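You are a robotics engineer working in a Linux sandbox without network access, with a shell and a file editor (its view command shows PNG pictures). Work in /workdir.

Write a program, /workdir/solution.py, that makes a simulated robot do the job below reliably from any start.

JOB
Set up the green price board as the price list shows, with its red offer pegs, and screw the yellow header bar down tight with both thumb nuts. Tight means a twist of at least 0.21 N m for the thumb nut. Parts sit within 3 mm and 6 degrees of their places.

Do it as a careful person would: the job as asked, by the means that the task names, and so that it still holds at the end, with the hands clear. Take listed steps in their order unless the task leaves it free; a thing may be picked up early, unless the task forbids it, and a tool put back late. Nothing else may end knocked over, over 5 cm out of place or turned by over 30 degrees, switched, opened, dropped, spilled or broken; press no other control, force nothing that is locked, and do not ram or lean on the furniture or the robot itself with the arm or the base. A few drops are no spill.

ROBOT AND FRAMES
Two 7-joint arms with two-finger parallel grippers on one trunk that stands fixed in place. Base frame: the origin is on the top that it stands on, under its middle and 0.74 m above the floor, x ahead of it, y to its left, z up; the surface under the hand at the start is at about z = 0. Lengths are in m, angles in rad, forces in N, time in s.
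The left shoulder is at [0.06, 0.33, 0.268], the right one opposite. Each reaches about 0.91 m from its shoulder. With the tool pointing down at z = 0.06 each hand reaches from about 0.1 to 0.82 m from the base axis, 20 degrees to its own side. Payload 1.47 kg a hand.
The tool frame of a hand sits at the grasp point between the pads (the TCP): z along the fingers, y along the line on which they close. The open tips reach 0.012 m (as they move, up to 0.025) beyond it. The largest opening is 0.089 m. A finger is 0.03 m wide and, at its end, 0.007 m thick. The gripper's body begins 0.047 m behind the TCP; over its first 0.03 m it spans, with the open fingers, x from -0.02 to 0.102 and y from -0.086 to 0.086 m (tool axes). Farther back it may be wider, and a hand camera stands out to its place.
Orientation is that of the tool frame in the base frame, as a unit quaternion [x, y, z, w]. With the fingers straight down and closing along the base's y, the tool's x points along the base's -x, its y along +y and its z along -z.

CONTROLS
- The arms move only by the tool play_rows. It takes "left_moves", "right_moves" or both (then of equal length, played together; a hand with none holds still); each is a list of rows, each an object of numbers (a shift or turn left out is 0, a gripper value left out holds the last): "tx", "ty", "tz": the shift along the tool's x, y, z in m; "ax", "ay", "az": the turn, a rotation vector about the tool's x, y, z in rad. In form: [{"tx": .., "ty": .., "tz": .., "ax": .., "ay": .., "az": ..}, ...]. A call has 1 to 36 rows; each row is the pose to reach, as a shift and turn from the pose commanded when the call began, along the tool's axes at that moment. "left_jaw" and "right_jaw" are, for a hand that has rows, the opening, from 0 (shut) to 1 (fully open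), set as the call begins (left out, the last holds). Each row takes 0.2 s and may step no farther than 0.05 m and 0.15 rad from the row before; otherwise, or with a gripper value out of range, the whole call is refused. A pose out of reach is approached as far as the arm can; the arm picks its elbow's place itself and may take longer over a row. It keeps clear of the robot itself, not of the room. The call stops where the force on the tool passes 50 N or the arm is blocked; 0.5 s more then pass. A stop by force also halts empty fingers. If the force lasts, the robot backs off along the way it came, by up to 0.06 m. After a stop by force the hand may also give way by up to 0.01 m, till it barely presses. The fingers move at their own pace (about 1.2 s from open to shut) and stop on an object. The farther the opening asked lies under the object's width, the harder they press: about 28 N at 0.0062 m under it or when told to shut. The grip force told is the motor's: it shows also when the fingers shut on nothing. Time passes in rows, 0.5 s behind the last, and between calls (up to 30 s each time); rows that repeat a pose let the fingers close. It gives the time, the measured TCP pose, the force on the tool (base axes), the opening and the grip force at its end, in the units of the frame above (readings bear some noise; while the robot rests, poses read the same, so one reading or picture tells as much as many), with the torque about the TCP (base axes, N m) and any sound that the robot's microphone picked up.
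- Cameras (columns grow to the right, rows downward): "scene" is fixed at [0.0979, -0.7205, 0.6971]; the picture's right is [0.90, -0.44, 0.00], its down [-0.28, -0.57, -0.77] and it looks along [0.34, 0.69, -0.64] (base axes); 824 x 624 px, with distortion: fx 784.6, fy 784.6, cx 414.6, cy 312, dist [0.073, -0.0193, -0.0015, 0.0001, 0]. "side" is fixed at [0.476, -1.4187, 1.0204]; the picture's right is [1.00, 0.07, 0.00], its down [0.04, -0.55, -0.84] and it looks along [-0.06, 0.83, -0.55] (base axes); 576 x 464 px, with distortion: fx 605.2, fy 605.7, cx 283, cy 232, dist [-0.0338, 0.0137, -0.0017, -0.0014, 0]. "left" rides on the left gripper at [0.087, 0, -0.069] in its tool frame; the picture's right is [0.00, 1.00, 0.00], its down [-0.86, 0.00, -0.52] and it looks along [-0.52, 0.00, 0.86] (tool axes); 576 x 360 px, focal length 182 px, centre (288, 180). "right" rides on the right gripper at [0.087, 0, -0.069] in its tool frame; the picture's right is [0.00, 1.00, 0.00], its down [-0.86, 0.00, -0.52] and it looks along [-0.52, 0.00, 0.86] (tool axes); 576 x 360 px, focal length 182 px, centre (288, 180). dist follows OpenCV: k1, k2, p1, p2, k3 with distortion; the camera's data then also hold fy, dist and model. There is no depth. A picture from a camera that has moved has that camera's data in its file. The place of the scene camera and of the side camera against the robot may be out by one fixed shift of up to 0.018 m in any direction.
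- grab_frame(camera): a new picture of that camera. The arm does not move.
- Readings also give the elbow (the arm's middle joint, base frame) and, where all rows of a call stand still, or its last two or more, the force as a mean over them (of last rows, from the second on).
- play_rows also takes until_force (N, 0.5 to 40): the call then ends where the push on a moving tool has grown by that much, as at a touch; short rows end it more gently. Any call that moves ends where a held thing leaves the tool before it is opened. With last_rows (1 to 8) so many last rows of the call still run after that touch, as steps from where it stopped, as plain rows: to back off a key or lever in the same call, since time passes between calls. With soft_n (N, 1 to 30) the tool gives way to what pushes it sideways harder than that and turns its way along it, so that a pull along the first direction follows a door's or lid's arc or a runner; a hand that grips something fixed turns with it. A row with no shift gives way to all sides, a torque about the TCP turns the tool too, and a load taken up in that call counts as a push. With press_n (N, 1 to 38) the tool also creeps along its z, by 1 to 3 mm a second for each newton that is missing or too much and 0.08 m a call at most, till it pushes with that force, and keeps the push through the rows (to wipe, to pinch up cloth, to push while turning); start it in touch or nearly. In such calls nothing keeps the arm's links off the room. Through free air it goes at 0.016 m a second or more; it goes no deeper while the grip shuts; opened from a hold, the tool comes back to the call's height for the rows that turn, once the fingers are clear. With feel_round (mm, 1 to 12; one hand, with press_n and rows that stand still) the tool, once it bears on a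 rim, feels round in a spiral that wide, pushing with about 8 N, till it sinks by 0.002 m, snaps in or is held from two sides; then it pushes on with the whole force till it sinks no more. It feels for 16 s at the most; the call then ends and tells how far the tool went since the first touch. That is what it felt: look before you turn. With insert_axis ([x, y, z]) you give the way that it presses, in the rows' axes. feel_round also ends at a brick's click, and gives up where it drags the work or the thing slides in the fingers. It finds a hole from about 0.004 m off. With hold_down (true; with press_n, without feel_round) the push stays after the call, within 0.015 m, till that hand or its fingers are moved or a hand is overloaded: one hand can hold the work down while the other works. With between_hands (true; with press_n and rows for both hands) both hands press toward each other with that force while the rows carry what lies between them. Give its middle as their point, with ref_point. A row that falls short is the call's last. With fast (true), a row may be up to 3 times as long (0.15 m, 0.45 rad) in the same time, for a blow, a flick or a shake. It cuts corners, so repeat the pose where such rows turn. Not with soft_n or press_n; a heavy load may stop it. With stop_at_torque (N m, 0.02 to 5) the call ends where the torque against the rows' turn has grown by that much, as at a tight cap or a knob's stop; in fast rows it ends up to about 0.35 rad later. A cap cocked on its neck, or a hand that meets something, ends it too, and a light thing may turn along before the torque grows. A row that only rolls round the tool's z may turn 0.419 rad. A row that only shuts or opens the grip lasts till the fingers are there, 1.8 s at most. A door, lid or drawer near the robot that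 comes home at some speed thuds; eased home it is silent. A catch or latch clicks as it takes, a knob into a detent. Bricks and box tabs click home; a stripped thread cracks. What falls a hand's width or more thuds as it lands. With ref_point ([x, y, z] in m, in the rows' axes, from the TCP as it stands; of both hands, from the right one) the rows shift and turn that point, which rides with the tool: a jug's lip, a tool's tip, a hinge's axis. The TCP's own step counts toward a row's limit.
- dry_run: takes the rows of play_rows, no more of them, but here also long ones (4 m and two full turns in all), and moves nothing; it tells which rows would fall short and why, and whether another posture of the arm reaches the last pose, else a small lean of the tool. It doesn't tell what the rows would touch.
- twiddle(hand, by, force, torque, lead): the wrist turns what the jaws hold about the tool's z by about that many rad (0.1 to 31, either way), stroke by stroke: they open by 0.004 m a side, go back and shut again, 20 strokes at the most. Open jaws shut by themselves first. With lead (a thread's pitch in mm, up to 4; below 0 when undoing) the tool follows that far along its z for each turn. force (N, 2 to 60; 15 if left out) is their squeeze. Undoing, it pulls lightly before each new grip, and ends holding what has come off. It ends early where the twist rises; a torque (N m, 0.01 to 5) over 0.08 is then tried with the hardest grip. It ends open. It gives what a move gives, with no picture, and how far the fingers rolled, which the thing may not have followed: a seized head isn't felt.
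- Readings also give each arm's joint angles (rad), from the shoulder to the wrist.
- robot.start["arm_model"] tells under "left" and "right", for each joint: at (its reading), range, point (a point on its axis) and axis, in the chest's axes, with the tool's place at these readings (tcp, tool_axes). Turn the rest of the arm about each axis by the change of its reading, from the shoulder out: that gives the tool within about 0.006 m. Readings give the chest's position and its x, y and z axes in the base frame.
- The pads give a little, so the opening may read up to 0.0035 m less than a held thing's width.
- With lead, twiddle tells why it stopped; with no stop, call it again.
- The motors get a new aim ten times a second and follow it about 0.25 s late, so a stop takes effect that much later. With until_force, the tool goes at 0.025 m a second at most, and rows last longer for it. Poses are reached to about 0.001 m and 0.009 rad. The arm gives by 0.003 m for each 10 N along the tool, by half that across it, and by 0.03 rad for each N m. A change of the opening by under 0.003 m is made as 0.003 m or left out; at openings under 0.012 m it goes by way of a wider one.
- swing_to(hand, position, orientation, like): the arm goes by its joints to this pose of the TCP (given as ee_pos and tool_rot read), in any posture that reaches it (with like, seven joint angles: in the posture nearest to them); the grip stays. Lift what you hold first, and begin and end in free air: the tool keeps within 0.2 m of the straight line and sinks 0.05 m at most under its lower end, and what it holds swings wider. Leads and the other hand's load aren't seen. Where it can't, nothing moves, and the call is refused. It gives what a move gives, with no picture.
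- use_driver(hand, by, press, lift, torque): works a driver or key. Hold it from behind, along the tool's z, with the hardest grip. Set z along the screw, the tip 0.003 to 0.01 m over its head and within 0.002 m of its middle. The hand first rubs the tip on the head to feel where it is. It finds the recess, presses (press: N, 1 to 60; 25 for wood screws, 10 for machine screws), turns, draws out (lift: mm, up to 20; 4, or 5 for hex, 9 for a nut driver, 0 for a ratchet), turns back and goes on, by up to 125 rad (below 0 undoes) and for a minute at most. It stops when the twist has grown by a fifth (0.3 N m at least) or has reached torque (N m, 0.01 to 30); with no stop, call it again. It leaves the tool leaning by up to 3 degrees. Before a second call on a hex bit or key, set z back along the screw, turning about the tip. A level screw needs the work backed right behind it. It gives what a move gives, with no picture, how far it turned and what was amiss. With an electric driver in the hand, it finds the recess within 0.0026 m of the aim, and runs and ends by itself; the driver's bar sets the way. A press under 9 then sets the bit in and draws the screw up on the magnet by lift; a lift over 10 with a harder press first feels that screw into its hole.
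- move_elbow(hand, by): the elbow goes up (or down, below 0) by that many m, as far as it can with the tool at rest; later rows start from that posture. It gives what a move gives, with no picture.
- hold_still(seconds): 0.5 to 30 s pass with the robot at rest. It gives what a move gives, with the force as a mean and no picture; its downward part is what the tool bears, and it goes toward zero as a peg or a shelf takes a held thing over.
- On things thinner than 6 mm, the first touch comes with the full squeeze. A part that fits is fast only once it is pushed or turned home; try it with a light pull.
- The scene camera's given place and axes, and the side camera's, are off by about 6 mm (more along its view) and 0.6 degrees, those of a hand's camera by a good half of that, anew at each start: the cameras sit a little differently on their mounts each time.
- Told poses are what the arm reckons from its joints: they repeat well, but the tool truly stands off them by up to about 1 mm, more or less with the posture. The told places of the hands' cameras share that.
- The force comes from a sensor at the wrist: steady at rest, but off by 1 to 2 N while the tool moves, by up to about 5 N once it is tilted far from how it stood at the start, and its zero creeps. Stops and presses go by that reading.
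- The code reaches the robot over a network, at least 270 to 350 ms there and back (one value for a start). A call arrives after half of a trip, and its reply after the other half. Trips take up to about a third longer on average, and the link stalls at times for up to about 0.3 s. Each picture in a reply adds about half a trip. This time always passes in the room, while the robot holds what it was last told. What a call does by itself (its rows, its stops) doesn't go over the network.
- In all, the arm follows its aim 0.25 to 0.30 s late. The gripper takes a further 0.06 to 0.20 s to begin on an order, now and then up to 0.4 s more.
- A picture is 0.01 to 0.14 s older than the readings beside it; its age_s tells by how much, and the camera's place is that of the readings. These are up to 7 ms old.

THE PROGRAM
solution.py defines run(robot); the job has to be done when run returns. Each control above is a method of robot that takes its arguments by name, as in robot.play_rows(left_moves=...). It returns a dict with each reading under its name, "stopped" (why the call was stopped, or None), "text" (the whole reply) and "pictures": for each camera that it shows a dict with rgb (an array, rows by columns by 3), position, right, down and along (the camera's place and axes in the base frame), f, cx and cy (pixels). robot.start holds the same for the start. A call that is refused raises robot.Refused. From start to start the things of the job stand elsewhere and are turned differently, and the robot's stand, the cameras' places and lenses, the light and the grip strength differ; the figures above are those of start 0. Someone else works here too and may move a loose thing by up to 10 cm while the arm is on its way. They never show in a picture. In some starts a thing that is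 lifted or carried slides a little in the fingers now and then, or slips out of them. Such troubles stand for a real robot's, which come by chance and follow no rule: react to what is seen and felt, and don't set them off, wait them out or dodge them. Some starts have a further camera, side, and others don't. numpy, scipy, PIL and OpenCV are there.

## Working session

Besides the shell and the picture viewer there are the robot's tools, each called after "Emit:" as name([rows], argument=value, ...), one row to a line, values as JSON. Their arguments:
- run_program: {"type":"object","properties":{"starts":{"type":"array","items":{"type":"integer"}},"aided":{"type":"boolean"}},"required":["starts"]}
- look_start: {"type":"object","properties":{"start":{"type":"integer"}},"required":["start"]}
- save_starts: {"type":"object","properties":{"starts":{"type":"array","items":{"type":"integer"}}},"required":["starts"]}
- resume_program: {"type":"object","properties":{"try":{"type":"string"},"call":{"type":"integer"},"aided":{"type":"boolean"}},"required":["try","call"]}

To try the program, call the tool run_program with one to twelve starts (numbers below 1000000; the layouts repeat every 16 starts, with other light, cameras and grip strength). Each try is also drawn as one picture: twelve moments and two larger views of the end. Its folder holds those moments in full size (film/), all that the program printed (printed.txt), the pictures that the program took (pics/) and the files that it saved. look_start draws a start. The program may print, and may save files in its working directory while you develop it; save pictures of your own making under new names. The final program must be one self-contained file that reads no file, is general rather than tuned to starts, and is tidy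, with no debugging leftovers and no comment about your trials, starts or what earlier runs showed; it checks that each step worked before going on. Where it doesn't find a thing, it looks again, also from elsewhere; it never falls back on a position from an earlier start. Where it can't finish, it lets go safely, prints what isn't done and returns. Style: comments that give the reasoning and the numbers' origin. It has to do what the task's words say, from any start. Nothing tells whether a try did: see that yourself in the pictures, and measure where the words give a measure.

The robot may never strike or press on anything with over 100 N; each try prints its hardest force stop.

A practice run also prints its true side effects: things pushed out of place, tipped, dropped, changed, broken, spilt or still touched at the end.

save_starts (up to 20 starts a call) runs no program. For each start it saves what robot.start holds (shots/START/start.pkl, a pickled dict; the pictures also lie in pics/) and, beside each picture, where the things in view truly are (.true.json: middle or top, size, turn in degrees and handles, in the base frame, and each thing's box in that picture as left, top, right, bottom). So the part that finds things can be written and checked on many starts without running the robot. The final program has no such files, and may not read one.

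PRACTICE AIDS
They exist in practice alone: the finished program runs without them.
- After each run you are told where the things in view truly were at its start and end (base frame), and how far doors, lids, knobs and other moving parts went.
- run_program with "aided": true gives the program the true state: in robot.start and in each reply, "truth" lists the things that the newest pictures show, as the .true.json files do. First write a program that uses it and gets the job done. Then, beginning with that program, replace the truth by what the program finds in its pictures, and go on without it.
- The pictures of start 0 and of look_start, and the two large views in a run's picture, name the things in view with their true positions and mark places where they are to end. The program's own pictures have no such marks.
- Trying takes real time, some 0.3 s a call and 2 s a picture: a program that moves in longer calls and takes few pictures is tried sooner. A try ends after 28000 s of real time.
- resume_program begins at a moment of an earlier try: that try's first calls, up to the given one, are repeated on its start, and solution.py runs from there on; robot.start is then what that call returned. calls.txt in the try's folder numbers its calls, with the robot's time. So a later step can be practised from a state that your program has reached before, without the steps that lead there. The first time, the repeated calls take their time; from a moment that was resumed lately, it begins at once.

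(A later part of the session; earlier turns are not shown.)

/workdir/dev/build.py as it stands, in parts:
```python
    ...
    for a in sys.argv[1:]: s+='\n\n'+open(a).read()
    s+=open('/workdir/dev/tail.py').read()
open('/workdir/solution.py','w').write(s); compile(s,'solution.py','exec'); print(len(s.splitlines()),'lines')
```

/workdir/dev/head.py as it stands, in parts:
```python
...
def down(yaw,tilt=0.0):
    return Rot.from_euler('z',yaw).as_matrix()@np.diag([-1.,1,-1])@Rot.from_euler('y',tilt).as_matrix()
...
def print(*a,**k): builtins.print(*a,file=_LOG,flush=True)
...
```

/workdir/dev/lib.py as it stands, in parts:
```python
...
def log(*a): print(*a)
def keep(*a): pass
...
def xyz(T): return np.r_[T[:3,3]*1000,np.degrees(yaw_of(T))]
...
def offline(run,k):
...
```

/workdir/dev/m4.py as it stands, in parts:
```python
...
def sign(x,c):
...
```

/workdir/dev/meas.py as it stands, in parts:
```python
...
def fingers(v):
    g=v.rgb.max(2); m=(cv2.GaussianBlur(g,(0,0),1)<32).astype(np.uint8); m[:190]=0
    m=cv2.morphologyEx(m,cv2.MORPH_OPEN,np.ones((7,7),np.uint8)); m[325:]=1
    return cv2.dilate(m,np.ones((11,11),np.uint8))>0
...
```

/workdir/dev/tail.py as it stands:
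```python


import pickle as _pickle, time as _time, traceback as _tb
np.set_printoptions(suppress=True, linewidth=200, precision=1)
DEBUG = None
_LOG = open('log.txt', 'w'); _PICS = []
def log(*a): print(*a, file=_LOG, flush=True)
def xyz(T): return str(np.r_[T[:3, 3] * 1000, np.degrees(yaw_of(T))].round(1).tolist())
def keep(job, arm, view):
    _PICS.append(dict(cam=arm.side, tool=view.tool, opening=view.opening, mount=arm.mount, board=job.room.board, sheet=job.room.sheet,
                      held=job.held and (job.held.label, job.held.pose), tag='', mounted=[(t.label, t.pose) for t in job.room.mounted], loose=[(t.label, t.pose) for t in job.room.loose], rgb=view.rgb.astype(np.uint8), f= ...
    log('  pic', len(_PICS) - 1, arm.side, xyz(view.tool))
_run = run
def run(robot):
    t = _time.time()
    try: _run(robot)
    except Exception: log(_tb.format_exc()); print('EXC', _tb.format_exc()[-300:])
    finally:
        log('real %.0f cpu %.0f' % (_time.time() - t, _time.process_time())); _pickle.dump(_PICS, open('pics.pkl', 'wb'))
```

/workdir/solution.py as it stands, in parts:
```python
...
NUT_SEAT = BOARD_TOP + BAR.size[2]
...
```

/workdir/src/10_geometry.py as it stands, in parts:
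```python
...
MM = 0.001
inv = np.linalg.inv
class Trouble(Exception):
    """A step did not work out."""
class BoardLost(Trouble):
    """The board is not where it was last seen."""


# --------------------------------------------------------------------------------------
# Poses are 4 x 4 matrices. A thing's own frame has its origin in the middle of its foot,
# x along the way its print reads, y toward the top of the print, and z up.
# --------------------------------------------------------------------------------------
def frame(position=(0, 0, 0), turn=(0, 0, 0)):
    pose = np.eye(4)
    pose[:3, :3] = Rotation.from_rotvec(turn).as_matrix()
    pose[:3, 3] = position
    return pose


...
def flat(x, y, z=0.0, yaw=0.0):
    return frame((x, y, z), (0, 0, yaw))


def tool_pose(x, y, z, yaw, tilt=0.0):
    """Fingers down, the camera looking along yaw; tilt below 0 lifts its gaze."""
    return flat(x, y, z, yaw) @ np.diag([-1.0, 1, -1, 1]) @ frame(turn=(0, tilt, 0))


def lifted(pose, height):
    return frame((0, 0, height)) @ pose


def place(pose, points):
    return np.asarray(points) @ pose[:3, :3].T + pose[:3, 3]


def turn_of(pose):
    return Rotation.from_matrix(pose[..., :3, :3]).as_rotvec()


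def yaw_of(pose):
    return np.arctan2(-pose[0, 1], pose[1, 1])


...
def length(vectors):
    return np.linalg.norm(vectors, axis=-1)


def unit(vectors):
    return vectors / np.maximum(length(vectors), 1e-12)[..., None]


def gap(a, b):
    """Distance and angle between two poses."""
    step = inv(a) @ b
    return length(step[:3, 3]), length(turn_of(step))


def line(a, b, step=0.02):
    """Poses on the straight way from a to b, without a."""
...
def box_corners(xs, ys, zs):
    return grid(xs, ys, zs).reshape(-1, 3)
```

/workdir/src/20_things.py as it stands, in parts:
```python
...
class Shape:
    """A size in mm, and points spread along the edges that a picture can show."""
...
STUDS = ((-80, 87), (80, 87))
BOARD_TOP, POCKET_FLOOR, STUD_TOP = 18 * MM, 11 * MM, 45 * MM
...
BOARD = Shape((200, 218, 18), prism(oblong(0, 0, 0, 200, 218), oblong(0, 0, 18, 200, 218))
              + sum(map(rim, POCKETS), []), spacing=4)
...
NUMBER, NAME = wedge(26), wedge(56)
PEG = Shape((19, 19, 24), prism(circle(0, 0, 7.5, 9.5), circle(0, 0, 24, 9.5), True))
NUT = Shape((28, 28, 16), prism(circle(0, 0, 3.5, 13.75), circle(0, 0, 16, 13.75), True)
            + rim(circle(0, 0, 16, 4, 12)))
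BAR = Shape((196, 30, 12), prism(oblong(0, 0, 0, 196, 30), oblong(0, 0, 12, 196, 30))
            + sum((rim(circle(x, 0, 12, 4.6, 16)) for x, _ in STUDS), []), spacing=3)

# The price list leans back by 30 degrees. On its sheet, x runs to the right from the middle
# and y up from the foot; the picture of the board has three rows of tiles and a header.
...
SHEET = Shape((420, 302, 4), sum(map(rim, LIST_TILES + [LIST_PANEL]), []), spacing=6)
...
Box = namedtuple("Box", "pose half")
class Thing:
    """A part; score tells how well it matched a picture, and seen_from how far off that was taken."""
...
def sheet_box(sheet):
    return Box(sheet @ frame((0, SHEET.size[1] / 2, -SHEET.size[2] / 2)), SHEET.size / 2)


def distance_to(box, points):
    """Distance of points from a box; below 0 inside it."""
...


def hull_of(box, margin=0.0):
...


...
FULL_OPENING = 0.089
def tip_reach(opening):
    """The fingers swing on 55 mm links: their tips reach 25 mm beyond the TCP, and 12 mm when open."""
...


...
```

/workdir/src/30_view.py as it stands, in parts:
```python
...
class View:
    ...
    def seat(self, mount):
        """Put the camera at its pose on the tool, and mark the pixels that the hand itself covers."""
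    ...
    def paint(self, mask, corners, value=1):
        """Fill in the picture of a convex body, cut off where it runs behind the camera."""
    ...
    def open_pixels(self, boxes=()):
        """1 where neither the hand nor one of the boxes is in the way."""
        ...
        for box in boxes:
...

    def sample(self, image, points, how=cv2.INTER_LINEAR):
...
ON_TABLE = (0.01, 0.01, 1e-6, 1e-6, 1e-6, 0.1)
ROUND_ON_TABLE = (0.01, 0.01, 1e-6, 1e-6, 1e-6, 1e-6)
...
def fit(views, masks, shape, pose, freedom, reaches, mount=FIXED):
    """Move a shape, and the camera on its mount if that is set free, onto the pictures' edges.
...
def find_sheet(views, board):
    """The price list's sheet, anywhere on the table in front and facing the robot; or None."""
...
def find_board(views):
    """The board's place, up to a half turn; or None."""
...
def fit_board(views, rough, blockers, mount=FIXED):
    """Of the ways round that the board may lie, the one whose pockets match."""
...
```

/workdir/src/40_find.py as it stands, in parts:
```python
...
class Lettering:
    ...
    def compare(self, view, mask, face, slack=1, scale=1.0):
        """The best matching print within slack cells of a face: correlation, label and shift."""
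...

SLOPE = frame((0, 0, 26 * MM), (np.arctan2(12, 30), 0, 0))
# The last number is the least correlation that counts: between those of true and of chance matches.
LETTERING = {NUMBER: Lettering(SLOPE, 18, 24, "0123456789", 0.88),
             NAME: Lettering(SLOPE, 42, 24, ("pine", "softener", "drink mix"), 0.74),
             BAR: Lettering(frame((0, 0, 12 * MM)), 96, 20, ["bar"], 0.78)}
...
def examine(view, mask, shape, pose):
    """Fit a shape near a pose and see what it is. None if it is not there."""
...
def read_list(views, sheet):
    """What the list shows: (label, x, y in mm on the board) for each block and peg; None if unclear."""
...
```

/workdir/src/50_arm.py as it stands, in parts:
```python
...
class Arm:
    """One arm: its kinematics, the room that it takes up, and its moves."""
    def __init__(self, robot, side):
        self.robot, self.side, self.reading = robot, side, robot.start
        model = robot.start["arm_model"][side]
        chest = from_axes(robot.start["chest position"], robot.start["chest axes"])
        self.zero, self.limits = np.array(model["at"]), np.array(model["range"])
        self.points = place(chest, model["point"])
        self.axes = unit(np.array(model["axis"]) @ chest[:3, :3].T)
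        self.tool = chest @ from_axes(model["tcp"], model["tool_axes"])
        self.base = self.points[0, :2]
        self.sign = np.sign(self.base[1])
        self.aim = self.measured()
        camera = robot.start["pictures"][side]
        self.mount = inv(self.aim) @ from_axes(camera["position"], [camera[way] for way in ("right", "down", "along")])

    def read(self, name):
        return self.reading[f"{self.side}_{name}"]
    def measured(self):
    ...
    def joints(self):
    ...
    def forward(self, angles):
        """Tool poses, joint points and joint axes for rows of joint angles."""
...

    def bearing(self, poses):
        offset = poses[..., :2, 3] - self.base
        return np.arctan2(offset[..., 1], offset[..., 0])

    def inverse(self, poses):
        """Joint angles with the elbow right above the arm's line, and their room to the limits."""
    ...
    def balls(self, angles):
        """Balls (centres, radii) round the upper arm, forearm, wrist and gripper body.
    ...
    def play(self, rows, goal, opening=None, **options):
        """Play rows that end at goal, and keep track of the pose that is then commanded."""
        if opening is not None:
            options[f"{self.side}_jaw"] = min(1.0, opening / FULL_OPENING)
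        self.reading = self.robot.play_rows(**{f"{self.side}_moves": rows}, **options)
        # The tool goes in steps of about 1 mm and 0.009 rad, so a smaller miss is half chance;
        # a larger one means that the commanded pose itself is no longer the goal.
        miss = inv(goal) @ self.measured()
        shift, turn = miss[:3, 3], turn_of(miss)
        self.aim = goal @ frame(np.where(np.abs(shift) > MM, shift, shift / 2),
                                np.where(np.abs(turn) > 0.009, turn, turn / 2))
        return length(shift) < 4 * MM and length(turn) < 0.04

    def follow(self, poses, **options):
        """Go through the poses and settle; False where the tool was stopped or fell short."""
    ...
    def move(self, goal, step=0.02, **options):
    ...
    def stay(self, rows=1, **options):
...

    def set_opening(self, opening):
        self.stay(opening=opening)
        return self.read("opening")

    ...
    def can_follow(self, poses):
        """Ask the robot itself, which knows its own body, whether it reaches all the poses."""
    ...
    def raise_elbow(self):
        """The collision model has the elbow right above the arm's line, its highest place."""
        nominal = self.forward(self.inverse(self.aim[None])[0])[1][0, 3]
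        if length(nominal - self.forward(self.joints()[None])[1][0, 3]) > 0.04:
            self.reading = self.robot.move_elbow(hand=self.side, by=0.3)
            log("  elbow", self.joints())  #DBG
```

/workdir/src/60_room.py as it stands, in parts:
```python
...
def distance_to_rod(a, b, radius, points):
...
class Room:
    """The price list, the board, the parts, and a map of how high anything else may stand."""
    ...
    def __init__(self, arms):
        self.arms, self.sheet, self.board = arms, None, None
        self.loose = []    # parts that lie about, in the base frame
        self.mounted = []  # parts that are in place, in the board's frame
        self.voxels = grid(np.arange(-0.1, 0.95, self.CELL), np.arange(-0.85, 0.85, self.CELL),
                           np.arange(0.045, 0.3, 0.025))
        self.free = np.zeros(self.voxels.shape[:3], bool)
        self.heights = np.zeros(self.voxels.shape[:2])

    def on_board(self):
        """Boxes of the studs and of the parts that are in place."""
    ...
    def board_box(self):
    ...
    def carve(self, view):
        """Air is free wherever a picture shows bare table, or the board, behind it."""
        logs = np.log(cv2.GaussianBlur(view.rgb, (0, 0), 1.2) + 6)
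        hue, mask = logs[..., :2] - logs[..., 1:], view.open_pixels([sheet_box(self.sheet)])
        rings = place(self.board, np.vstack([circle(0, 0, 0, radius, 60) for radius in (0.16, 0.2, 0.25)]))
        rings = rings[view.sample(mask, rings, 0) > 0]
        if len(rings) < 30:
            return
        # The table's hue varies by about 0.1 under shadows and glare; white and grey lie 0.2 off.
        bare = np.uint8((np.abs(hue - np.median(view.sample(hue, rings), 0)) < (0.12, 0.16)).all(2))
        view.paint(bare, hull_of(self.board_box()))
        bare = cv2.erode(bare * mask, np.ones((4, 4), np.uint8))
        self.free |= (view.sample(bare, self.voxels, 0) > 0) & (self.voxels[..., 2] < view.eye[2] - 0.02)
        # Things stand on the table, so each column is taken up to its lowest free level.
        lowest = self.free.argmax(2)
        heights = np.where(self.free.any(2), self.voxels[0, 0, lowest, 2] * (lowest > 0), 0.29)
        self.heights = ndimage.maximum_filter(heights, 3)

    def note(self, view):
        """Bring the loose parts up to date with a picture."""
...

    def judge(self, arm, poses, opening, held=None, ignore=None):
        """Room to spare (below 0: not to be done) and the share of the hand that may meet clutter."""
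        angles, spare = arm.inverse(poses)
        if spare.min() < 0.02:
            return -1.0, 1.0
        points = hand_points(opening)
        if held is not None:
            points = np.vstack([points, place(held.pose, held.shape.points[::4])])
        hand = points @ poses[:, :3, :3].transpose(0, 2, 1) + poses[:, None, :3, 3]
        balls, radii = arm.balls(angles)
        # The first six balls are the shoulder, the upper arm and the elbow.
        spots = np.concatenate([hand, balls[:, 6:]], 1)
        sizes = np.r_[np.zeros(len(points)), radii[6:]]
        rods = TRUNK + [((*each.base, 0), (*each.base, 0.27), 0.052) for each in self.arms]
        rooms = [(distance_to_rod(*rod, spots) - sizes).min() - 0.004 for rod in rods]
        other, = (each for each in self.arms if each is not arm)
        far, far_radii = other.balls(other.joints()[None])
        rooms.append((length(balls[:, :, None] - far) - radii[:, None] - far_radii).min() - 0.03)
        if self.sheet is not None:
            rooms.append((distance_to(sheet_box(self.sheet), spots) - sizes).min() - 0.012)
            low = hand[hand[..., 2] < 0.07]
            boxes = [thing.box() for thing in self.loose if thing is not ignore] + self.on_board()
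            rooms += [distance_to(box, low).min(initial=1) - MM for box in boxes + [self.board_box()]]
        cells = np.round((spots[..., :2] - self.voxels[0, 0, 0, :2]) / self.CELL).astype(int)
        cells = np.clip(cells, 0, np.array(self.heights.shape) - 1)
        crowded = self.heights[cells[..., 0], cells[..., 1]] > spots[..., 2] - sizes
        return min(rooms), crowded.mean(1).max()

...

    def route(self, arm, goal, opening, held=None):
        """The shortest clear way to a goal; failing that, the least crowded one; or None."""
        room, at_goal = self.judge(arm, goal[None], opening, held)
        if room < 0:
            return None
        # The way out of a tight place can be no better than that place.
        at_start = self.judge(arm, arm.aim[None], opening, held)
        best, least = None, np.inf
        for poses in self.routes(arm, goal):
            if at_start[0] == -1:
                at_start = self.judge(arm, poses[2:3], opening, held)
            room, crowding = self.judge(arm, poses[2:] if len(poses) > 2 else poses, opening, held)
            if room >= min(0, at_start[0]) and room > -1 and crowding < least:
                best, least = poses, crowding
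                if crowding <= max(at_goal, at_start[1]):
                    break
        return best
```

```bash
cd /workdir && python - <<'E'
def sub(f,a,b):
    s=open(f).read(); assert s.count(a)==1,(f,a,s.count(a)); open(f,'w').write(s.replace(a,b))
f='src/10_geometry.py'
sub(f,'''    """The board is not where it was last seen."""
''','''    """The board is not where it was last seen."""


class Slipped(Trouble):
    """A part has left the fingers."""
''')
f='src/50_arm.py'
sub(f,'''        self.aim = self.measured()
        camera''','''        self.aim = self.measured()
        self.resting = self.joints()  # its posture while the other arm works
        self.held = None              # the part between its fingers, in the tool's frame
        self.least_opening = 0.0      # below this, the fingers have lost that part
        camera''')
sub(f,'''        return length(shift) < 4 * MM''','''        if self.reading["stopped"] and "force on the tool changed" not in self.reading["stopped"]: log("  stopped", self.reading["stopped"][:150])  #DBG
        if self.held is not None and self.read("opening") < self.least_opening:
            raise Slipped(f"the {self.held.label} slipped out of the fingers")
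        return length(shift) < 4 * MM''')
sub(f,'''    def set_opening(''','''    def roll(self, angle, step=0.4, **options):
        """Turn about the tool's own z; rows that do nothing else may be 0.419 rad long."""
        count = int(abs(angle) / step) + 1
        for part in np.array_split(np.full(count, angle / count), -(-count // 36)):
            rows = [{"az": float(turn)} for turn in part.cumsum()]
            self.play(rows, self.aim @ flat(0, 0, 0, part.sum()), **options)
            if self.reading["stopped"]:
                return False
        return True

    def set_opening(''')
f='src/60_room.py'
sub(f,"other.balls(other.joints()[None])","other.balls(other.resting[None])")
sub(f,'''        rooms = [(distance_to_rod(*rod, spots) - sizes).min() - 0.004 for rod in rods]
''','''        rooms = [(distance_to_rod(*rod, spots) - sizes).min() for rod in rods] + [hand[..., 2].min() - MM]
''')
sub(f,"- sizes).min() - 0.012)","- sizes).min() - 0.006)")
sub(f,'''        self.heights = np.zeros(self.voxels.shape[:2])
''','''        self.heights = np.zeros(self.voxels.shape[:2])
        self.bare = np.zeros(self.voxels.shape[:2], bool)
''')
sub(f,'''        view.paint(bare, hull_of(self.board_box()))
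''','''        floor = self.voxels[:, :, 0] * (1, 1, 0)
        self.bare |= (view.sample(bare * mask, floor, 0) > 0) & (length(floor - view.eye) < 0.45)
        view.paint(bare, hull_of(self.board_box()))
''')
sub(f,'''    def judge(self''','''    def free_spots(self):
        """Places on the table with 4.5 cm of nothing round them, those between the arms first."""
        spots = self.voxels[ndimage.distance_transform_edt(self.bare) * self.CELL > 0.045, 0] * (1, 1, 0)
        for box in [self.board_box()] + [thing.box() for thing in self.loose]:
            spots = spots[distance_to(box, spots) > 0.045]
        spots = spots[distance_to(sheet_box(self.sheet), spots) > 0.1]
        while len(spots):
            best = spots[length(spots - (0.33, 0, 0)).argmin()]
            yield best
            spots = spots[length(spots - best) > 0.1]

    def judge(self''')
sub(f,'''        return min(rooms), crowded''','''        return min(rooms), crowded''')
sub(f,'''    def route(self, arm, goal, opening, held=None):
        """The shortest clear way to a goal; failing that, the least crowded one; or None."""
        room, at_goal = self.judge(arm, goal[None], opening, held)
        if room < 0:
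            return None
        # The way out of a tight place can be no better than that place.
        at_start = self.judge(arm, arm.aim[None], opening, held)
        best, least = None, np.inf
        for poses in self.routes(arm, goal):
            if at_start[0] == -1:
                at_start = self.judge(arm, poses[2:3], opening, held)
            room, crowding = self.judge(arm, poses[2:] if len(poses) > 2 else poses, opening, held)
            if room >= min(0, at_start[0]) and room > -1 and crowding < least:
                best, least = poses, crowding
                if crowding <= max(at_goal, at_start[1]):
                    break
        return best
''','''    def clear_routes(self, arm, goal, opening):
        """The ways to a goal that touch nothing known: the uncrowded ones first, the others after."""
        room, allowed = self.judge(arm, goal[None], opening, arm.held)
        if room < 0:
            return
        # The way out of a tight place can be no better than that place.
        room, crowding = self.judge(arm, arm.aim[None], opening, arm.held)
        least, allowed = (min(0, room), max(allowed, crowding)) if room > -1 else (0, allowed)
        crowded = []
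        for poses in self.routes(arm, goal):
            room, crowding = self.judge(arm, poses[min(1, len(poses) - 1):], opening, arm.held)
            if room >= least and crowding <= allowed:
                yield poses
            elif room >= least:
                crowded.append((crowding, poses))
        yield from (poses for _, poses in sorted(crowded, key=lambda each: each[0]))
''')
E
cat > src/70_hands.py <<'E'


# --------------------------------------------------------------------------------------
# Grips
# --------------------------------------------------------------------------------------

# pose is the tool's in the part's frame.
Grip = namedtuple("Grip", "pose width")

HOVER = 0.065  # lifts a held part's foot 2 cm above the studs and all that is on the board
SPARE = 0.010  # the fingers come down this much wider than a part, and let go by as much
TIPS = frame((0, 0, -tip_reach(0.025)))


def placing_grips(shape):
    """Upright grips that fit between the rows, the fingertips 3 mm above the board at the end."""
    tips = {PEG: 9.5, NUT: 5.0, BAR: 3.2}.get(shape, 10.2) * MM
    yaws = (0, np.pi) if shape in LETTERING else np.arange(12) * np.pi / 6
    return [Grip(tool_pose(0, 0, tips, yaw) @ TIPS, shape.size[1]) for yaw in yaws]


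def shifting_grips(thing, rest):
    """Grips, leaning ones too, that suit both the way a part lies and the way it is to rest."""
    shape, ups = thing.shape, np.array([thing.pose[2, :3], rest[2, :3]])
    middle, upward = shape.points.mean(0), unit(ups.sum(0))
    heights = (ups @ middle) - (shape.points @ ups.T).min(0)
    steps = 4 if shape in LETTERING else 12
    for yaw, tilt in itertools.product(np.arange(steps) * 2 * np.pi / steps, np.arange(24) * np.pi / 12):
        pose = tool_pose(0, 0, 0, yaw, tilt)
        width = np.abs(pose[:2, 1]) @ shape.size[:2] if shape in LETTERING else shape.size[0]
        slants = ups @ pose[:3, :3]
        if width < 0.06 and np.abs(slants[:, 1]).max() < 0.45 and slants[:, 2].max() < -0.4:
            # A leaning finger, 30 mm wide, dips one of its corners; that stays 2.5 mm off the table.
            dips = np.abs(slants[:, :2]) @ (0.015, width / 2 + 0.012)
            rise = max(-3 * MM, *((dips + 2.5 * MM - heights) / (ups @ upward)))
            if rise < 6 * MM:
                yield Grip(frame(middle + rise * upward) @ pose @ TIPS, width)


def clear_of(pose):
    """The pose from which the tool comes to a grasp: back along the fingers, and HOVER higher."""
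    back = pose @ frame((0, 0, -0.04))
    return lifted(back, pose[2, 3] + HOVER - back[2, 3])


# --------------------------------------------------------------------------------------
# Looking, picking up, putting in and screwing down
# --------------------------------------------------------------------------------------

class Hands:
    """The two arms at work in the room, one at a time."""

    def __init__(self, robot):
        self.arms = [Arm(robot, "left"), Arm(robot, "right")]
        self.room = Room(self.arms)
        self.active = None

    def use(self, arm):
        if self.active not in (arm, None):
            self.park(self.active)
        self.active = arm

    def park(self, arm):
        """High up beside its own shoulder, where it is out of the other arm's way."""
        if not any(self.go(arm, tool_pose(x, arm.sign * 0.5, 0.35, -arm.sign * np.pi / 4)) for x in (0.23, 0.28)):
            raise Trouble(f"the {arm.side} arm found no way out")
        arm.resting, self.active = arm.joints(), None

    def go(self, arm, goal, opening=None):
        """Travel through free air. False if there is no way; Trouble if the arm was stopped."""
        routes = self.room.clear_routes(arm, goal, max(opening or 0, arm.read("opening")))
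        poses = next(filter(arm.can_follow, itertools.islice(routes, 5)), None)
        if poses is None:
            log("  no route", arm.side, xyz(arm.aim), xyz(goal))  #DBG
            return False
        if not arm.follow(poses, opening=opening):
            raise Trouble(f"the {arm.side} arm did not get through: {arm.reading['stopped']}")
        if arm.raise_elbow():
            arm.move(goal)
        return True

    def look(self, arm):
        view = arm.look()
        keep(self, arm, view)  #DBG
        return view

    def look_from(self, arm, poses):
        """A picture from the first of the poses that is in the clear; or None."""
        for pose in poses:
            room, crowding = self.room.judge(arm, pose[None], FULL_OPENING)
            if room > 0.008 and crowding == 0:
                self.use(arm)
                if self.go(arm, pose, FULL_OPENING):
                    return self.look(arm)

    def refit_board(self, arm, view):
        """The board slides under a few newtons, so it is measured anew before each use."""
        room = self.room
        blockers = room.blockers() + [thing.box() for thing in room.loose]
        if arm.held is not None:
            blockers.append(Box(view.tool @ arm.held.box().pose, arm.held.box().half))
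        masks = [view.open_pixels(blockers)]
        found = fit([view], masks, BOARD, room.board, ON_TABLE, (3, 2, 1.2))
        if found.support < 0.6:
            found = fit([view], masks, BOARD, room.board, ON_TABLE, (20, 12, 8, 5, 3, 2, 1.2))
        log("  board", xyz(inv(room.board) @ found.pose), "%.2f" % found.support, found.count)  #DBG
        if found.support < 0.6 or found.count < 60:
            raise BoardLost("the board is not where it was")
        room.board = found.pose
        # With its posture, the arm's reckoning of the camera is out by up to 1 mm and 0.006 rad.
        # The board is level, so where it seems not to be, the camera is put right.
        seeming = fit([view], masks, BOARD, room.board, (MM,) * 3 + (0.005,) * 3, (2, 1.2)).pose
        view.seat(inv(view.tool) @ room.board @ inv(seeming) @ view.camera)

    def look_closely(self, arm, thing):
        """The part as a picture from right above shows it; None if it is no longer there."""
        self.room.note(self.look(arm))
        same = [new for new in self.room.loose if new.label == thing.label and new is not thing
                and gap(new.pose, thing.pose)[0] < 0.008 and gap(new.pose, thing.pose)[1] < 0.2]
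        log("  close look", [(t.label, xyz(t.pose), "%.2f" % t.score) for t in same])  #DBG
        self.room.loose = [each for each in self.room.loose if each is not thing]
        return same[0] if same else None

    def pick(self, arm, thing, grip):
        """Close the fingers on a part that has just been seen, and lift it."""
        grasp, opening = thing.pose @ grip.pose, grip.width + SPARE
        way = line(clear_of(grasp), grasp)
        if self.room.judge(arm, way, opening, ignore=thing)[0] < 0 or not arm.can_follow(way):
            raise Trouble(f"the fingers do not fit round the {thing.label}")
        arm.move(way[0])
        width = arm.move(grasp, until_force=8) and arm.set_opening(0)
        log("  grip", width, xyz(inv(grasp) @ arm.measured()))  #DBG
        # The pads give by up to 3.5 mm.
        if not -3.5 * MM < width - grip.width < 2 * MM:
            thing.seen_from = 1.0
            raise Trouble(f"the fingers did not close on the {thing.label}")
        self.room.loose.remove(thing)
        # The pads centre the part between them and square it up, but leave the rest as it was.
        held = inv(grip.pose)
        held[[0, 2], 3] = (inv(arm.measured()) @ thing.pose)[[0, 2], 3]
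        arm.held, arm.least_opening = Thing(thing.label, thing.shape, held), width - 6 * MM
        arm.move(clear_of(grasp))

    def measure_hold(self, arm, view):
        """Find the part between the pads, where it may have slid or swung."""
        shape, before = arm.held.shape, view.tool @ arm.held.pose
        # The camera looks between the fingers, so they hide nothing of what they hold.
        masks = [view.open_pixels()]
        view.paint(masks[0], hull_of(Thing(None, shape, before).box(), 8 * MM))
        found = fit([view], masks, shape, before, ON_TABLE if shape in LETTERING else ROUND_ON_TABLE, (3, 2, 1.2))
        free = fit([view], masks, shape, found.pose, (.005, .005, .005, .05, .05, .02 if shape in LETTERING else 1e-6), (3, 2, 1.2))  #DBG
        log("  in hand", (inv(view.tool) @ found.pose - arm.held.pose)[:3, 3] * 1000, "%.2f" % found.support, "free", (inv(view.tool) @ free.pose - arm.held.pose)[:3, 3] * 1000, turn_of(free.pose @ inv(before)) @ view.tool[:3, :3] * 57.3, "%.2f" % free.support)  #DBG
        if found.support < 0.5:
            raise Trouble(f"the {arm.held.label} is not in the hand as it should be")
        arm.held.pose = inv(view.tool) @ found.pose

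    def hover(self, arm, spot, grip):
        """Bring the held part above a spot on the board; returns the tool's pose that puts it there."""
        goal = self.room.board @ spot @ grip.pose
        if not self.go(arm, lifted(goal, HOVER + 0.005 - spot[2, 3])):
            raise Trouble(f"no way to the place of the {arm.held.label}")
        view = self.look(arm)
        self.refit_board(arm, view)
        self.measure_hold(arm, view)
        # Seen aslant, the pockets' rims show 0.6 mm nearer to the camera than the parts feel them.
        return self.room.board @ spot @ inv(arm.held.pose) @ frame((-0.6 * MM, 0, 0))

    def insert(self, arm, slot, spot, grip):
        """Put the held part into its slot, and feel that it is all the way down."""
        rim = slot.entry - spot[2, 3]
        for _ in range(4):
            goal = self.hover(arm, spot, grip)
            above = lifted(goal, rim + 6 * MM)
            arm.follow(np.vstack([line(arm.aim, above), line(above, lifted(goal, -2 * MM), 3 * MM)]), until_force=4)
            arm.stay(5, press_n=6)
            log("  press", xyz(inv(goal) @ arm.measured()), np.array(arm.read("force")) @ goal[:3, :3])  #DBG
            for feel in (2, 3, None):
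                if arm.measured()[2, 3] - goal[2, 3] < slot.slack:
                    return
                if feel:
                    arm.stay(2, press_n=8, feel_round=feel)
                    log("  feel", xyz(inv(goal) @ arm.measured()), np.array(arm.read("force")) @ goal[:3, :3])  #DBG
            arm.move(lifted(arm.aim, goal[2, 3] + rim + 0.02 - arm.aim[2, 3]))
        raise Trouble(f"the {slot.label} does not go into its place")

    def let_go(self, arm):
        arm.held = None
        arm.set_opening(arm.read("opening") + SPARE)
        arm.move(clear_of(arm.aim))

    def set_down(self, arm, pose):
        """Stand the held part on the table."""
        held, goal = arm.held, pose @ inv(arm.held.pose)
        if not self.go(arm, clear_of(goal)):
            raise Trouble(f"no way to put the {held.label} down")
        above = lifted(goal, 0.012)
        arm.follow(np.vstack([line(arm.aim, above), line(above, lifted(goal, -2 * MM), 3 * MM)]), until_force=4)
        log("  set down", xyz(inv(goal) @ arm.measured()))  #DBG
        if arm.measured()[2, 3] - goal[2, 3] > 8 * MM:
            raise Trouble(f"something is in the way under the {held.label}")
        self.room.loose.append(Thing(held.label, held.shape, pose, seen_from=1.0))
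        self.let_go(arm)

    def stroke_range(self, arm):
        """How far the tool can roll from where it is, back (below 0) and forth."""
        ends = []
        for way in (-0.15, 0.15):
            poses = np.array([arm.aim @ flat(0, 0, 0, way * k) for k in range(1, 22)])
            count = next((k for k, pose in enumerate(poses)
                          if self.room.judge(arm, pose[None], NUT.size[0] + SPARE)[0] < 0
                          or abs(arm.joints()[6] + arm.roll_sense() * way * (k + 1)) > 2.8), len(poses))
            while count and not arm.can_follow(poses[:count]):
                count = max(0, count - 3)
            ends.append(way * count)
        return ends

    def screw_down(self, arm):
        """Turn the nut that is in the fingers down its stud, stroke by stroke, and tighten it."""
        arm.held, home = None, arm.aim
        back, forth = self.stroke_range(arm)
        log("  strokes", back, forth)  #DBG
        if forth - back < 1.5:
            raise Trouble("there is no room to turn the nut")
        sunk, turned = home[2, 3], 0.0

        def regrip():
            arm.set_opening(NUT.size[0] + 8 * MM)
            arm.roll(-((yaw_of(home) - yaw_of(arm.aim) - back + 0.3) % (2 * np.pi) - 0.3))
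            arm.move(tool_pose(*home[:2, 3], max(sunk - turned * PITCH / (2 * np.pi), NUT_SEAT + 0.030), yaw_of(arm.aim)))
            if abs(arm.set_opening(0) - NUT.size[0]) > 4 * MM:
                raise Trouble("the nut is not on its stud")

        while turned < 12 * 2 * np.pi:
            regrip()
            # The nut seats after about six turns; a stop comes 0.25 s late, so the last ones are slow.
            step = 0.4 if turned < 4.4 * 2 * np.pi else 0.1
            free = arm.roll(forth - back, step, press_n=2, stop_at_torque=0.12)
            turned += (yaw_of(home) - yaw_of(arm.aim) - back + 0.3) % (2 * np.pi) - 0.3
            log("  stroke %.2f turns" % (turned / 6.283), xyz(arm.measured()), arm.read("ft_torque"), arm.read("opening"))  #DBG
            if not free:
                for torque in (0.35, 0.28):
                    regrip()
                    slack = arm.read("ft_torque")[2]
                    free = arm.roll(1.1, 0.03, stop_at_torque=torque)
                    log("  tighten", torque, free, "%.2f" % (arm.read("ft_torque")[2] - slack), xyz(arm.measured()))  #DBG
                    if not free:
                        return
        raise Trouble("the nut does not come tight")
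E
cat > src/80_job.py <<'E'


# --------------------------------------------------------------------------------------
# The job
# --------------------------------------------------------------------------------------

# A place to fill: spot is the part's pose in the board's frame, entry the height at which its
# foot meets the rim or the stud's tip, slack how far above the spot it may come to rest.
Slot = namedtuple("Slot", "label shape spot entry slack")

# With a slot, target is the part's pose on the board; without, a place on the table to regrip it.
Plan = namedtuple("Plan", "cost arm thing grip slot target")


def slots_for(wanted):
    """The list's four steps, in their order."""
    blocks, pegs = [], []
    for label, x, y in wanted:
        shape = PEG if label == "peg" else NUMBER if label.isdigit() else NAME
        slot = Slot(label, shape, flat(x * MM, y * MM, POCKET_FLOOR), BOARD_TOP, 1.5 * MM)
        (pegs if shape is PEG else blocks).append(slot)
    bar = Slot("bar", BAR, flat(0, STUDS[0][1] * MM, BOARD_TOP), STUD_TOP, 2 * MM)
    # A nut slides 7.5 mm down its stud before the thread takes.
    nuts = [Slot("nut", NUT, flat(x * MM, y * MM, STUD_TOP - 7.5 * MM), STUD_TOP, 3 * MM) for x, y in STUDS]
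    return [blocks, pegs, [bar], nuts]


class Job(Hands):
    def __init__(self, robot):
        super().__init__(robot)
        self.steps = None
        self.searched = []  # where the camera has been
        self.focus = None   # where a missing part was last seen
        self.failures = []  # arms and tool poses that did not work out

    # ---- Getting to know the table

    def get_ready(self):
        """Rise above all things, unwind the wrists and clear the view."""
        for arm in self.arms:
            x, y, _ = arm.aim[:3, 3]
            unwind = 0.7 * arm.roll_sense() * np.sign(arm.joints()[6])
            arm.move(tool_pose(x - 0.03, y, 0.35, yaw_of(arm.aim) + unwind))
            arm.raise_elbow()
            self.park(arm)

    def overview(self, x):
        """Pictures from above the height of the price list, looking to both sides."""
        views = {}
        for arm in self.arms:
            poses = [tool_pose(x, arm.sign * y, 0.31, arm.sign * yaw)
                     for y, yaw in ((0.28, -np.pi / 2), (0, -np.pi / 2), (0.25, np.pi / 2))]
            views[arm] = list(filter(None, (self.look_from(arm, [pose]) for pose in poses)))
        return views

    def calibrate(self, arm):
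        """Find how the camera sits on its mount, from pictures taken all round the board.

        Opposite headings tell the camera's shift from the board's place, and standpoints
        18 cm apart tell its turn from the board's.
        """
        x, y, _ = self.room.board[:3, 3]
        views = []
        for k, bearing in enumerate(np.arange(6) * np.pi / 3):
            views.append(self.look_from(arm, [
                tool_pose(x + 0.09 * np.cos(bearing), y + 0.09 * np.sin(bearing), z, bearing + turn)
                for z in ((0.13, 0.17)[k % 2], 0.22) for turn in (np.pi / 2, -np.pi / 2)]))
        views = list(filter(None, views))
        found = fit_board(views, self.room.board, [sheet_box(self.room.sheet)], (0.004,) * 6)
        log("calibrate", arm.side, len(views), xyz(found.pose), "%.2f" % found.support, found.correction[:3, 3] * 1000, turn_of(found.correction) * 1000)  #DBG
        if len(views) < 3 or found.support < 0.75:
            raise BoardLost("the board could not be measured")
        self.room.board = found.pose
        arm.mount = arm.mount @ found.correction
        return views

    def survey(self, x):
        """Find the board and the price list, calibrate both cameras, and read the list."""
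        room, views = self.room, self.overview(x)
        high = sum(views.values(), [])
        board = find_board(high)
        sheet = None if board is None else find_sheet(high, board)
        if sheet is None:
            raise Trouble("the board or the price list was not found")
        room.board, room.sheet = board, sheet
        for view in high:
            room.carve(view)
        for arm in self.arms[::-1]:
            views[arm] += self.calibrate(arm)
            for view in views[arm]:
                view.seat(arm.mount)
        views = sum(views.values(), [])
        room.sheet = fit(views, [view.open_pixels() for view in views], SHEET, sheet,
                         (0.01, 0.01, 0.002, 0.01, 0.05, 0.05), (4, 4, 3, 2, 1.2)).pose
        for view in views:
            room.note(view)
            self.searched.append(view.eye)
        wanted = read_list(views, room.sheet)
        log("list", wanted and [w[0] for w in wanted], xyz(room.sheet), sorted(t.label for t in room.loose))  #DBG
        if wanted is None:
            raise Trouble("the price list could not be read")
        self.steps, self.focus = slots_for(wanted), room.board[:3, 3]

    def search(self):
        """Look from one more place, near the focus but away from the earlier ones. False if none is left."""
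        places = box_corners(np.arange(0.16, 0.7, 0.08), np.arange(-0.56, 0.6, 0.08), [0.2])
        fresh = length(places[:, None, :2] - np.reshape(self.searched + [(9, 9, 9)], (-1, 3))[:, :2]).min(1)
        merit = np.minimum(fresh, 0.16) - 0.25 * length(places - self.focus)
        for index in np.argsort(-merit):
            if fresh[index] > 0.1:
                spot = places[index]
                self.searched.append(spot)
                arm = min(self.arms, key=lambda each: length(each.base - spot[:2]) - 0.15 * (each is self.active))
                home = np.arctan2(*(self.room.board[:2, 3] - spot[:2])[::-1])
                view = self.look_from(arm, [tool_pose(*spot, home + turn) for turn in (np.pi, 1.6, -1.6, 0)])
                if view is not None:
                    self.room.note(view)
                    log("search", arm.side, spot * 1000, sorted(t.label for t in self.room.loose))  #DBG
                    return True
        return False

    # ---- Choosing who takes what, and how

    def price(self, arm, pose, grip, ignore=None):
        """What speaks against working at a pose: infinite if it is not to be done."""
        room, crowding = self.room.judge(arm, np.array([clear_of(pose), pose]), grip.width + SPARE, ignore=ignore)
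        if room < 0:
            return np.inf
        failures = sum(arm is other and gap(pose, failed) < (0.01, 0) and gap(pose, failed)[1] < 0.2
                       for other, failed in self.failures)
        return (30 * crowding + 0.004 / (0.002 + room) + 0.3 * abs(arm.inverse(pose[None])[0][0, 6])
                + 3 * (1 + pose[2, 2]) + (0, 4, np.inf)[min(failures, 2)])

    def placing_plans(self, thing, slot):
        """Ways to take a part that stands upright straight to its slot."""
        turns = [0.0] if slot.shape in LETTERING else np.arange(12) * np.pi / 6
        for arm in self.arms:
            takes = [(self.price(arm, thing.pose @ grip.pose, grip, thing), grip) for grip in placing_grips(slot.shape)]
            for cost, grip in sorted(takes, key=lambda each: each[0])[:2]:
                for spot in (slot.spot @ flat(0, 0, 0, turn) for turn in turns if cost < np.inf):
                    yield Plan(cost + self.price(arm, self.room.board @ spot @ grip.pose, grip), arm, thing, grip, slot, spot)

    def shifting_plans(self, thing):
        """Ways to move a part to a free place, upright or at least more so than it lies."""
        spots = list(itertools.islice(self.room.free_spots(), 3))
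        for rest, arm in itertools.product(rests(thing.shape), self.arms):
            if rest[2, 2] > min(0.9, thing.pose[2, 2] + 0.3):
                takes = [(self.price(arm, thing.pose @ grip.pose, grip, thing), grip) for grip in shifting_grips(thing, rest)]
                for cost, grip in sorted(takes, key=lambda each: each[0])[:4]:
                    for (rank, spot), turn in itertools.product(enumerate(spots), np.arange(8) * np.pi / 4):
                        target = flat(*spot, turn) @ rest
                        if cost < np.inf:
                            yield Plan(cost + self.price(arm, target @ grip.pose, grip) + rank + 20 * (1 - rest[2, 2]),
                                       arm, thing, grip, None, target)

    def choose(self, slots):
        pairs = [(thing, slot) for slot in slots for thing in self.room.loose if thing.label == slot.label]
        for plans in ((self.placing_plans(thing, slot) for thing, slot in pairs if thing.pose[2, 2] > 0.99),
                      (self.shifting_plans(thing) for thing, _ in pairs)):
            plans = [plan for plan in itertools.chain(*plans) if plan.cost < np.inf]
            if plans:
                return min(plans, key=lambda plan: plan.cost + (plan.arm is not self.active))

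    # ---- The steps

    def in_place(self, view, thing):
        pose, mask = self.room.board @ thing.pose, view.open_pixels([sheet_box(self.room.sheet)])
        if thing.shape in LETTERING:
            lettering = LETTERING[thing.shape]
            score, label, shift = lettering.compare(view, mask, pose @ lettering.face, 3)
            log("  in place", thing.label, label, "%.2f" % score, shift * 1000)  #DBG
            return label == thing.label and score > lettering.least - 0.08 and length(shift) < 2 * MM
        found = examine(view, mask, thing.shape, pose)
        log("  in place", thing.label, found and (xyz(inv(pose) @ found.pose), "%.2f" % found.score))  #DBG
        return found is not None and gap(found.pose, pose)[0] < 2 * MM

    def take(self, plan):
        """Pick the plan's part up; False if a close look shows that it has been moved."""
        arm, grasp = plan.arm, plan.thing.pose @ plan.grip.pose
        self.use(arm)
        self.failures.append((arm, grasp))
        if not self.go(arm, clear_of(grasp), plan.grip.width + SPARE):
            raise Trouble(f"no way to the {plan.thing.label}")
        thing = self.look_closely(arm, plan.thing)
        if thing is None:
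            self.searched, self.focus = [], grasp[:3, 3]
        else:
            self.pick(arm, thing, plan.grip)
        self.failures.pop()
        return thing is not None

    def carry_out(self, plan, slots):
        arm, slot = plan.arm, plan.slot
        log("plan", plan.thing.label, arm.side, xyz(plan.thing.pose), "grip", xyz(plan.grip.pose), "%.2f" % plan.grip.pose[2, 2], "to", xyz(plan.target), "%.1f" % plan.cost, "t", arm.reading["clock"], "" if slot else "SHIFT")  #DBG
        if not self.take(plan):
            return
        self.failures.append((arm, (self.room.board if slot else np.eye(4)) @ plan.target @ plan.grip.pose))
        if slot is None:
            self.set_down(arm, plan.target)
        else:
            self.insert(arm, slot, plan.target, plan.grip)
            thing = Thing(slot.label, slot.shape, slot.spot)
            if slot.shape is NUT:
                self.screw_down(arm)
                thing.pose = lifted(slot.spot, NUT_SEAT - slot.spot[2, 3])
            self.let_go(arm)
            self.room.mounted.append(thing)
            slots[:] = [each for each in slots if each is not slot]
            view = self.look(arm)
            self.refit_board(arm, view)
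            if not self.in_place(view, thing):
                log("  NOT IN PLACE")  #DBG
        self.failures.pop()

    def recover(self, trouble):
        """Get the hand empty and into free air."""
        arm = self.active
        log("TROUBLE", type(trouble).__name__, trouble, xyz(arm.measured()))  #DBG
        if isinstance(trouble, Slipped):
            arm.held = None
            self.searched, self.focus = [], arm.aim[:3, 3]
        if arm.held is None and arm.aim[2, 3] < 0.09:
            arm.set_opening(max(arm.read("opening") + 0.006, 0.036))
        arm.move(lifted(arm.aim, max(0.0, 0.11 - arm.aim[2, 3])))
        self.look(arm)  #DBG
        if arm.held is not None:
            self.set_down(arm, flat(*next(self.room.free_spots()), yaw_of(arm.aim @ arm.held.pose)))

    def fill(self, slots):
        troubles = 0
        while slots:
            try:
                plan = self.choose(slots)
                if plan is not None:
                    self.carry_out(plan, slots)
                elif not self.search():
                    break
            except Trouble as trouble:
                troubles += 1
                self.recover(trouble)
                if troubles > 5:
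                    raise
        if slots:
            raise Trouble("a part was not found or could not be taken")

    def do(self):
        self.get_ready()
        self.survey(0.36)
        for slots in self.steps:
            self.fill(slots)
        self.use(None)


def run(robot):
    Job(robot).do()
E
python - <<'E'
def sub(f,a,b):
    s=open(f).read(); assert s.count(a)==1,(f,a,s.count(a)); open(f,'w').write(s.replace(a,b))
f='/workdir/src/50_arm.py'
sub(f,'''        if length(nominal - self.forward(self.joints()[None])[1][0, 3]) > 0.04:
            self.reading = self.robot.move_elbow(hand=self.side, by=0.3)
            log("  elbow", self.joints())  #DBG
''','''        astray = length(nominal - self.forward(self.joints()[None])[1][0, 3]) > 0.04
        if astray:
            self.reading = self.robot.move_elbow(hand=self.side, by=0.3)
        return astray
''')
sub(f,'''    def bearing(self''','''    def roll_sense(self):
        """1 if a roll about the tool's z winds the last joint up, else -1."""
        return np.sign(self.axes[6] @ self.tool[:3, 2])

    def bearing(self''')
f='/workdir/src/20_things.py'
sub(f,'''BAR = Shape(''','''BAR = Shape(''')
sub(f,'''# The price list leans''','''NUT_SEAT, PITCH = BOARD_TOP + BAR.size[2], 1.25 * MM  # the usual pitch of an 8 mm thread
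SLOPE = frame((0, 0, 26 * MM), (np.arctan2(12, 30), 0, 0))  # a block's printed face


def rests(shape):
    """The ways in which a part can lie on the table, upright first."""
    quarter = np.pi / 2
    turns = [(0, 0, 0), (0, quarter, 0), (np.pi, 0, 0)]
    if shape in (NUMBER, NAME):
        turns[2:] = [(0, -quarter, 0), (quarter, 0, 0), (-quarter, 0, 0), (np.pi, 0, 0) - turn_of(SLOPE)]
    for turn in turns[::2 if shape is BAR else 1]:
        points = place(frame(turn=turn), np.vstack([shape.points, (0, 0, 0)]))
        yield frame(-np.r_[(points.min(0) + points.max(0))[:2] / 2, points[:, 2].min()], turn)


# The price list leans''')
sub('/workdir/src/40_find.py','''SLOPE = frame((0, 0, 26 * MM), (np.arctan2(12, 30), 0, 0))
''','')
f='/workdir/dev/tail.py'
sub(f,"held=job.held and (job.held.label, job.held.pose)","held=arm.held and (arm.held.label, arm.held.pose)")
sub(f,"    log('  pic', len(_PICS) - 1, arm.side, xyz(view.tool))","    _LOG.write('#%d' % (len(_PICS) - 1))")
E
cat > /tmp/a.py <<'E'
import sys,re; sys.path.insert(0,'/workdir/dev')
from lib import *
J=offline('020',47); R=J.room
for a in J.arms: a.resting=a.joints(); print(a.roll_sense(), a.forward(a.joints()[None])[2][0,6,2])
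print([s.round(2) for s in R.free_spots()])
for sh in (NUMBER,PEG): print([xyz(r).round(0) for r in rests(sh)])
SP={'7':(19,-30),'3':(-12,-82),'9':(50,-82),'softener':(-62,-30),'peg':(83,22)}
for t in R.loose:
  if t.label in SP:
    sl=slots_for([(t.label,*SP[t.label])]); sl=(sl[0]+sl[1])[0]; t0=time.time()
    P=[p for p in J.placing_plans(t,sl) if p.cost<np.inf]; t1=time.time(); Q=[p for p in J.shifting_plans(t) if p.cost<np.inf]
    print(t.label,xyz(t.pose),sorted((round(p.cost,1),p.arm.side) for p in P)[:3],len(Q),min([p.cost for p in Q]+[99]),'%.1f %.1f'%(t1-t0,time.time()-t1))
for sh,l in ((NUMBER,'1'),(NAME,'pine'),(PEG,'peg'),(NUT,'nut')):
  for r in list(rests(sh))[1:]:
    t=Thing(l,sh,flat(.3,-.15,0,1.0)@r); t0=time.time(); Q=[p for p in J.shifting_plans(t) if p.cost<np.inf]
    if Q: p=min(Q,key=lambda p:p.cost); print(l,r[2,:3].round(1),len(Q),'%.1f'%p.cost,p.target[2,:3].round(1),[(np.degrees(np.arcsin(T[2,0]))).round() for T in (t.pose@p.grip.pose,p.target@p.grip.pose)],'%.1f s'%(time.time()-t0))
    else: print(l,r[2,:3].round(1),'none')
E
python /tmp/a.py
```

```text
-1.0 0.9999999988396906
1.0 -0.999999998778863
[array([ 0.33, -0.13,  0.  ]), array([ 0.22, -0.14,  0.  ]), array([0.32, 0.18, 0.  ]), array([ 0.14, -0.02,  0.  ]), array([ 0.12, -0.13,  0.  ]), array([0.15, 0.19, 0.  ]), array([0.08, 0.1 , 0.  ]), array([ 0.34, -0.27,  0.  ]), array([ 0.16, -0.23,  0.  ]), array([0.22, 0.28, 0.  ]), array([0.42, 0.3 , 0.  ]), array([ 0.26, -0.33,  0.  ]), array([ 0.01, -0.12,  0.  ]), array([0.04, 0.19, 0.  ]), array([ 0.06, -0.21,  0.  ]), array([0.3 , 0.35, 0.  ]), array([ 0.5 , -0.31,  0.  ]), array([0.54, 0.3 , 0.  ]), array([-0.03,  0.09,  0.  ]), array([0.15, 0.35, 0.  ]), array([ 0.16, -0.37,  0.  ]), array([0.48, 0.39, 0.  ]), array([0.37, 0.42,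 0.  ]), array([-0.05, -0.2 ,  0.  ]), array([0.22, 0.42, 0.  ]), array([0.64, 0.3 , 0.  ]), array([-0.04,  0.25,  0.  ]), array([ 0.54, -0.41,  0.  ]), array([0.58, 0.4 , 0.  ]), array([0.52, 0.48, 0.  ]), array([0.21, 0.53, 0.  ]), array([0.52, 0.59, 0.  ])]
[array([-0., -0., -0., -0.]), array([-16.,  -0.,  13.,  -0.]), array([16., -0., 13.,  0.]), array([-0., 16., 15., -0.]), array([ -0., -16.,  15.,   0.]), array([  -0.,    6.,   24., -180.])]
[array([-0., -0., -0., -0.]), array([-12.,  -0.,   9.,  -0.]), array([  -0.,    0.,   24., -180.])]
7 [ 128.05   45.76   -0.   -100.86] [(np.float64(2.5), 'left'), (np.float64(2.7), 'right'), (np.float64(3.5), 'left')] 175 1.2981069250782014 0.1 4.3
softener [435.84 -63.73   0.   -84.17] [(np.float64(21.5), 'left'), (np.float64(21.8), 'right'), (np.float64(21.8), 'right')] 124 10.345430600918942 0.1 4.3
peg [ 66.91 -81.39  -0.     0.  ] [] 142 1.307267981284486 0.3 5.5
peg [ 353.75 -215.92   -0.      0.  ] [(np.float64(2.2), 'left'), (np.float64(2.2), 'right'), (np.float64(2.3), 'left')] 173 0.5870455798353071 1.0 5.6
3 [218.71 186.51   0.   -72.61] [(np.float64(2.0), 'right'), (np.float64(2.1), 'right')] 163 0.8737360429298004 0.1 4.3
9 [134.72 131.03  -0.   -72.06] [(np.float64(2.2), 'right'), (np.float64(2.8), 'right')] 174 1.0104440860835366 0.1 4.0
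1 [-1.  0.  0.] 10 4.2 [0. 0. 1.] [np.float64(-30.0), np.float64(60.0)] 1.6 s
1 [1. 0. 0.] none
1 [0. 1. 0.] 22 4.3 [0. 0. 1.] [np.float64(-30.0), np.float64(60.0)] 2.5 s
1 [-0. -1.  0.] 19 4.9 [0. 0. 1.] [np.float64(45.0), np.float64(-45.0)] 2.5 s
1 [ 0.   0.4 -0.9] 57 23.1 [0. 1. 0.] [np.float64(-38.0), np.float64(30.0)] 3.4 s
pine [-1.  0.  0.] 32 3.8 [0. 0. 1.] [np.float64(45.0), np.float64(-45.0)] 2.4 s
pine [1. 0. 0.] none
pine [0. 1. 0.] 13 3.7 [0. 0. 1.] [np.float64(45.0), np.float64(-45.0)] 2.5 s
pine [-0. -1.  0.] 14 4.6 [0. 0. 1.] [np.float64(45.0), np.float64(-45.0)] 2.5 s
pine [ 0.   0.4 -0.9] 47 22.5 [0. 1. 0.] [np.float64(-38.0), np.float64(30.0)] 4.3 s
peg [-1.  0.  0.] none
peg [ 0.  0. -1.] none
nut [-1.  0.  0.] none
nut [ 0.  0. -1.] none
```

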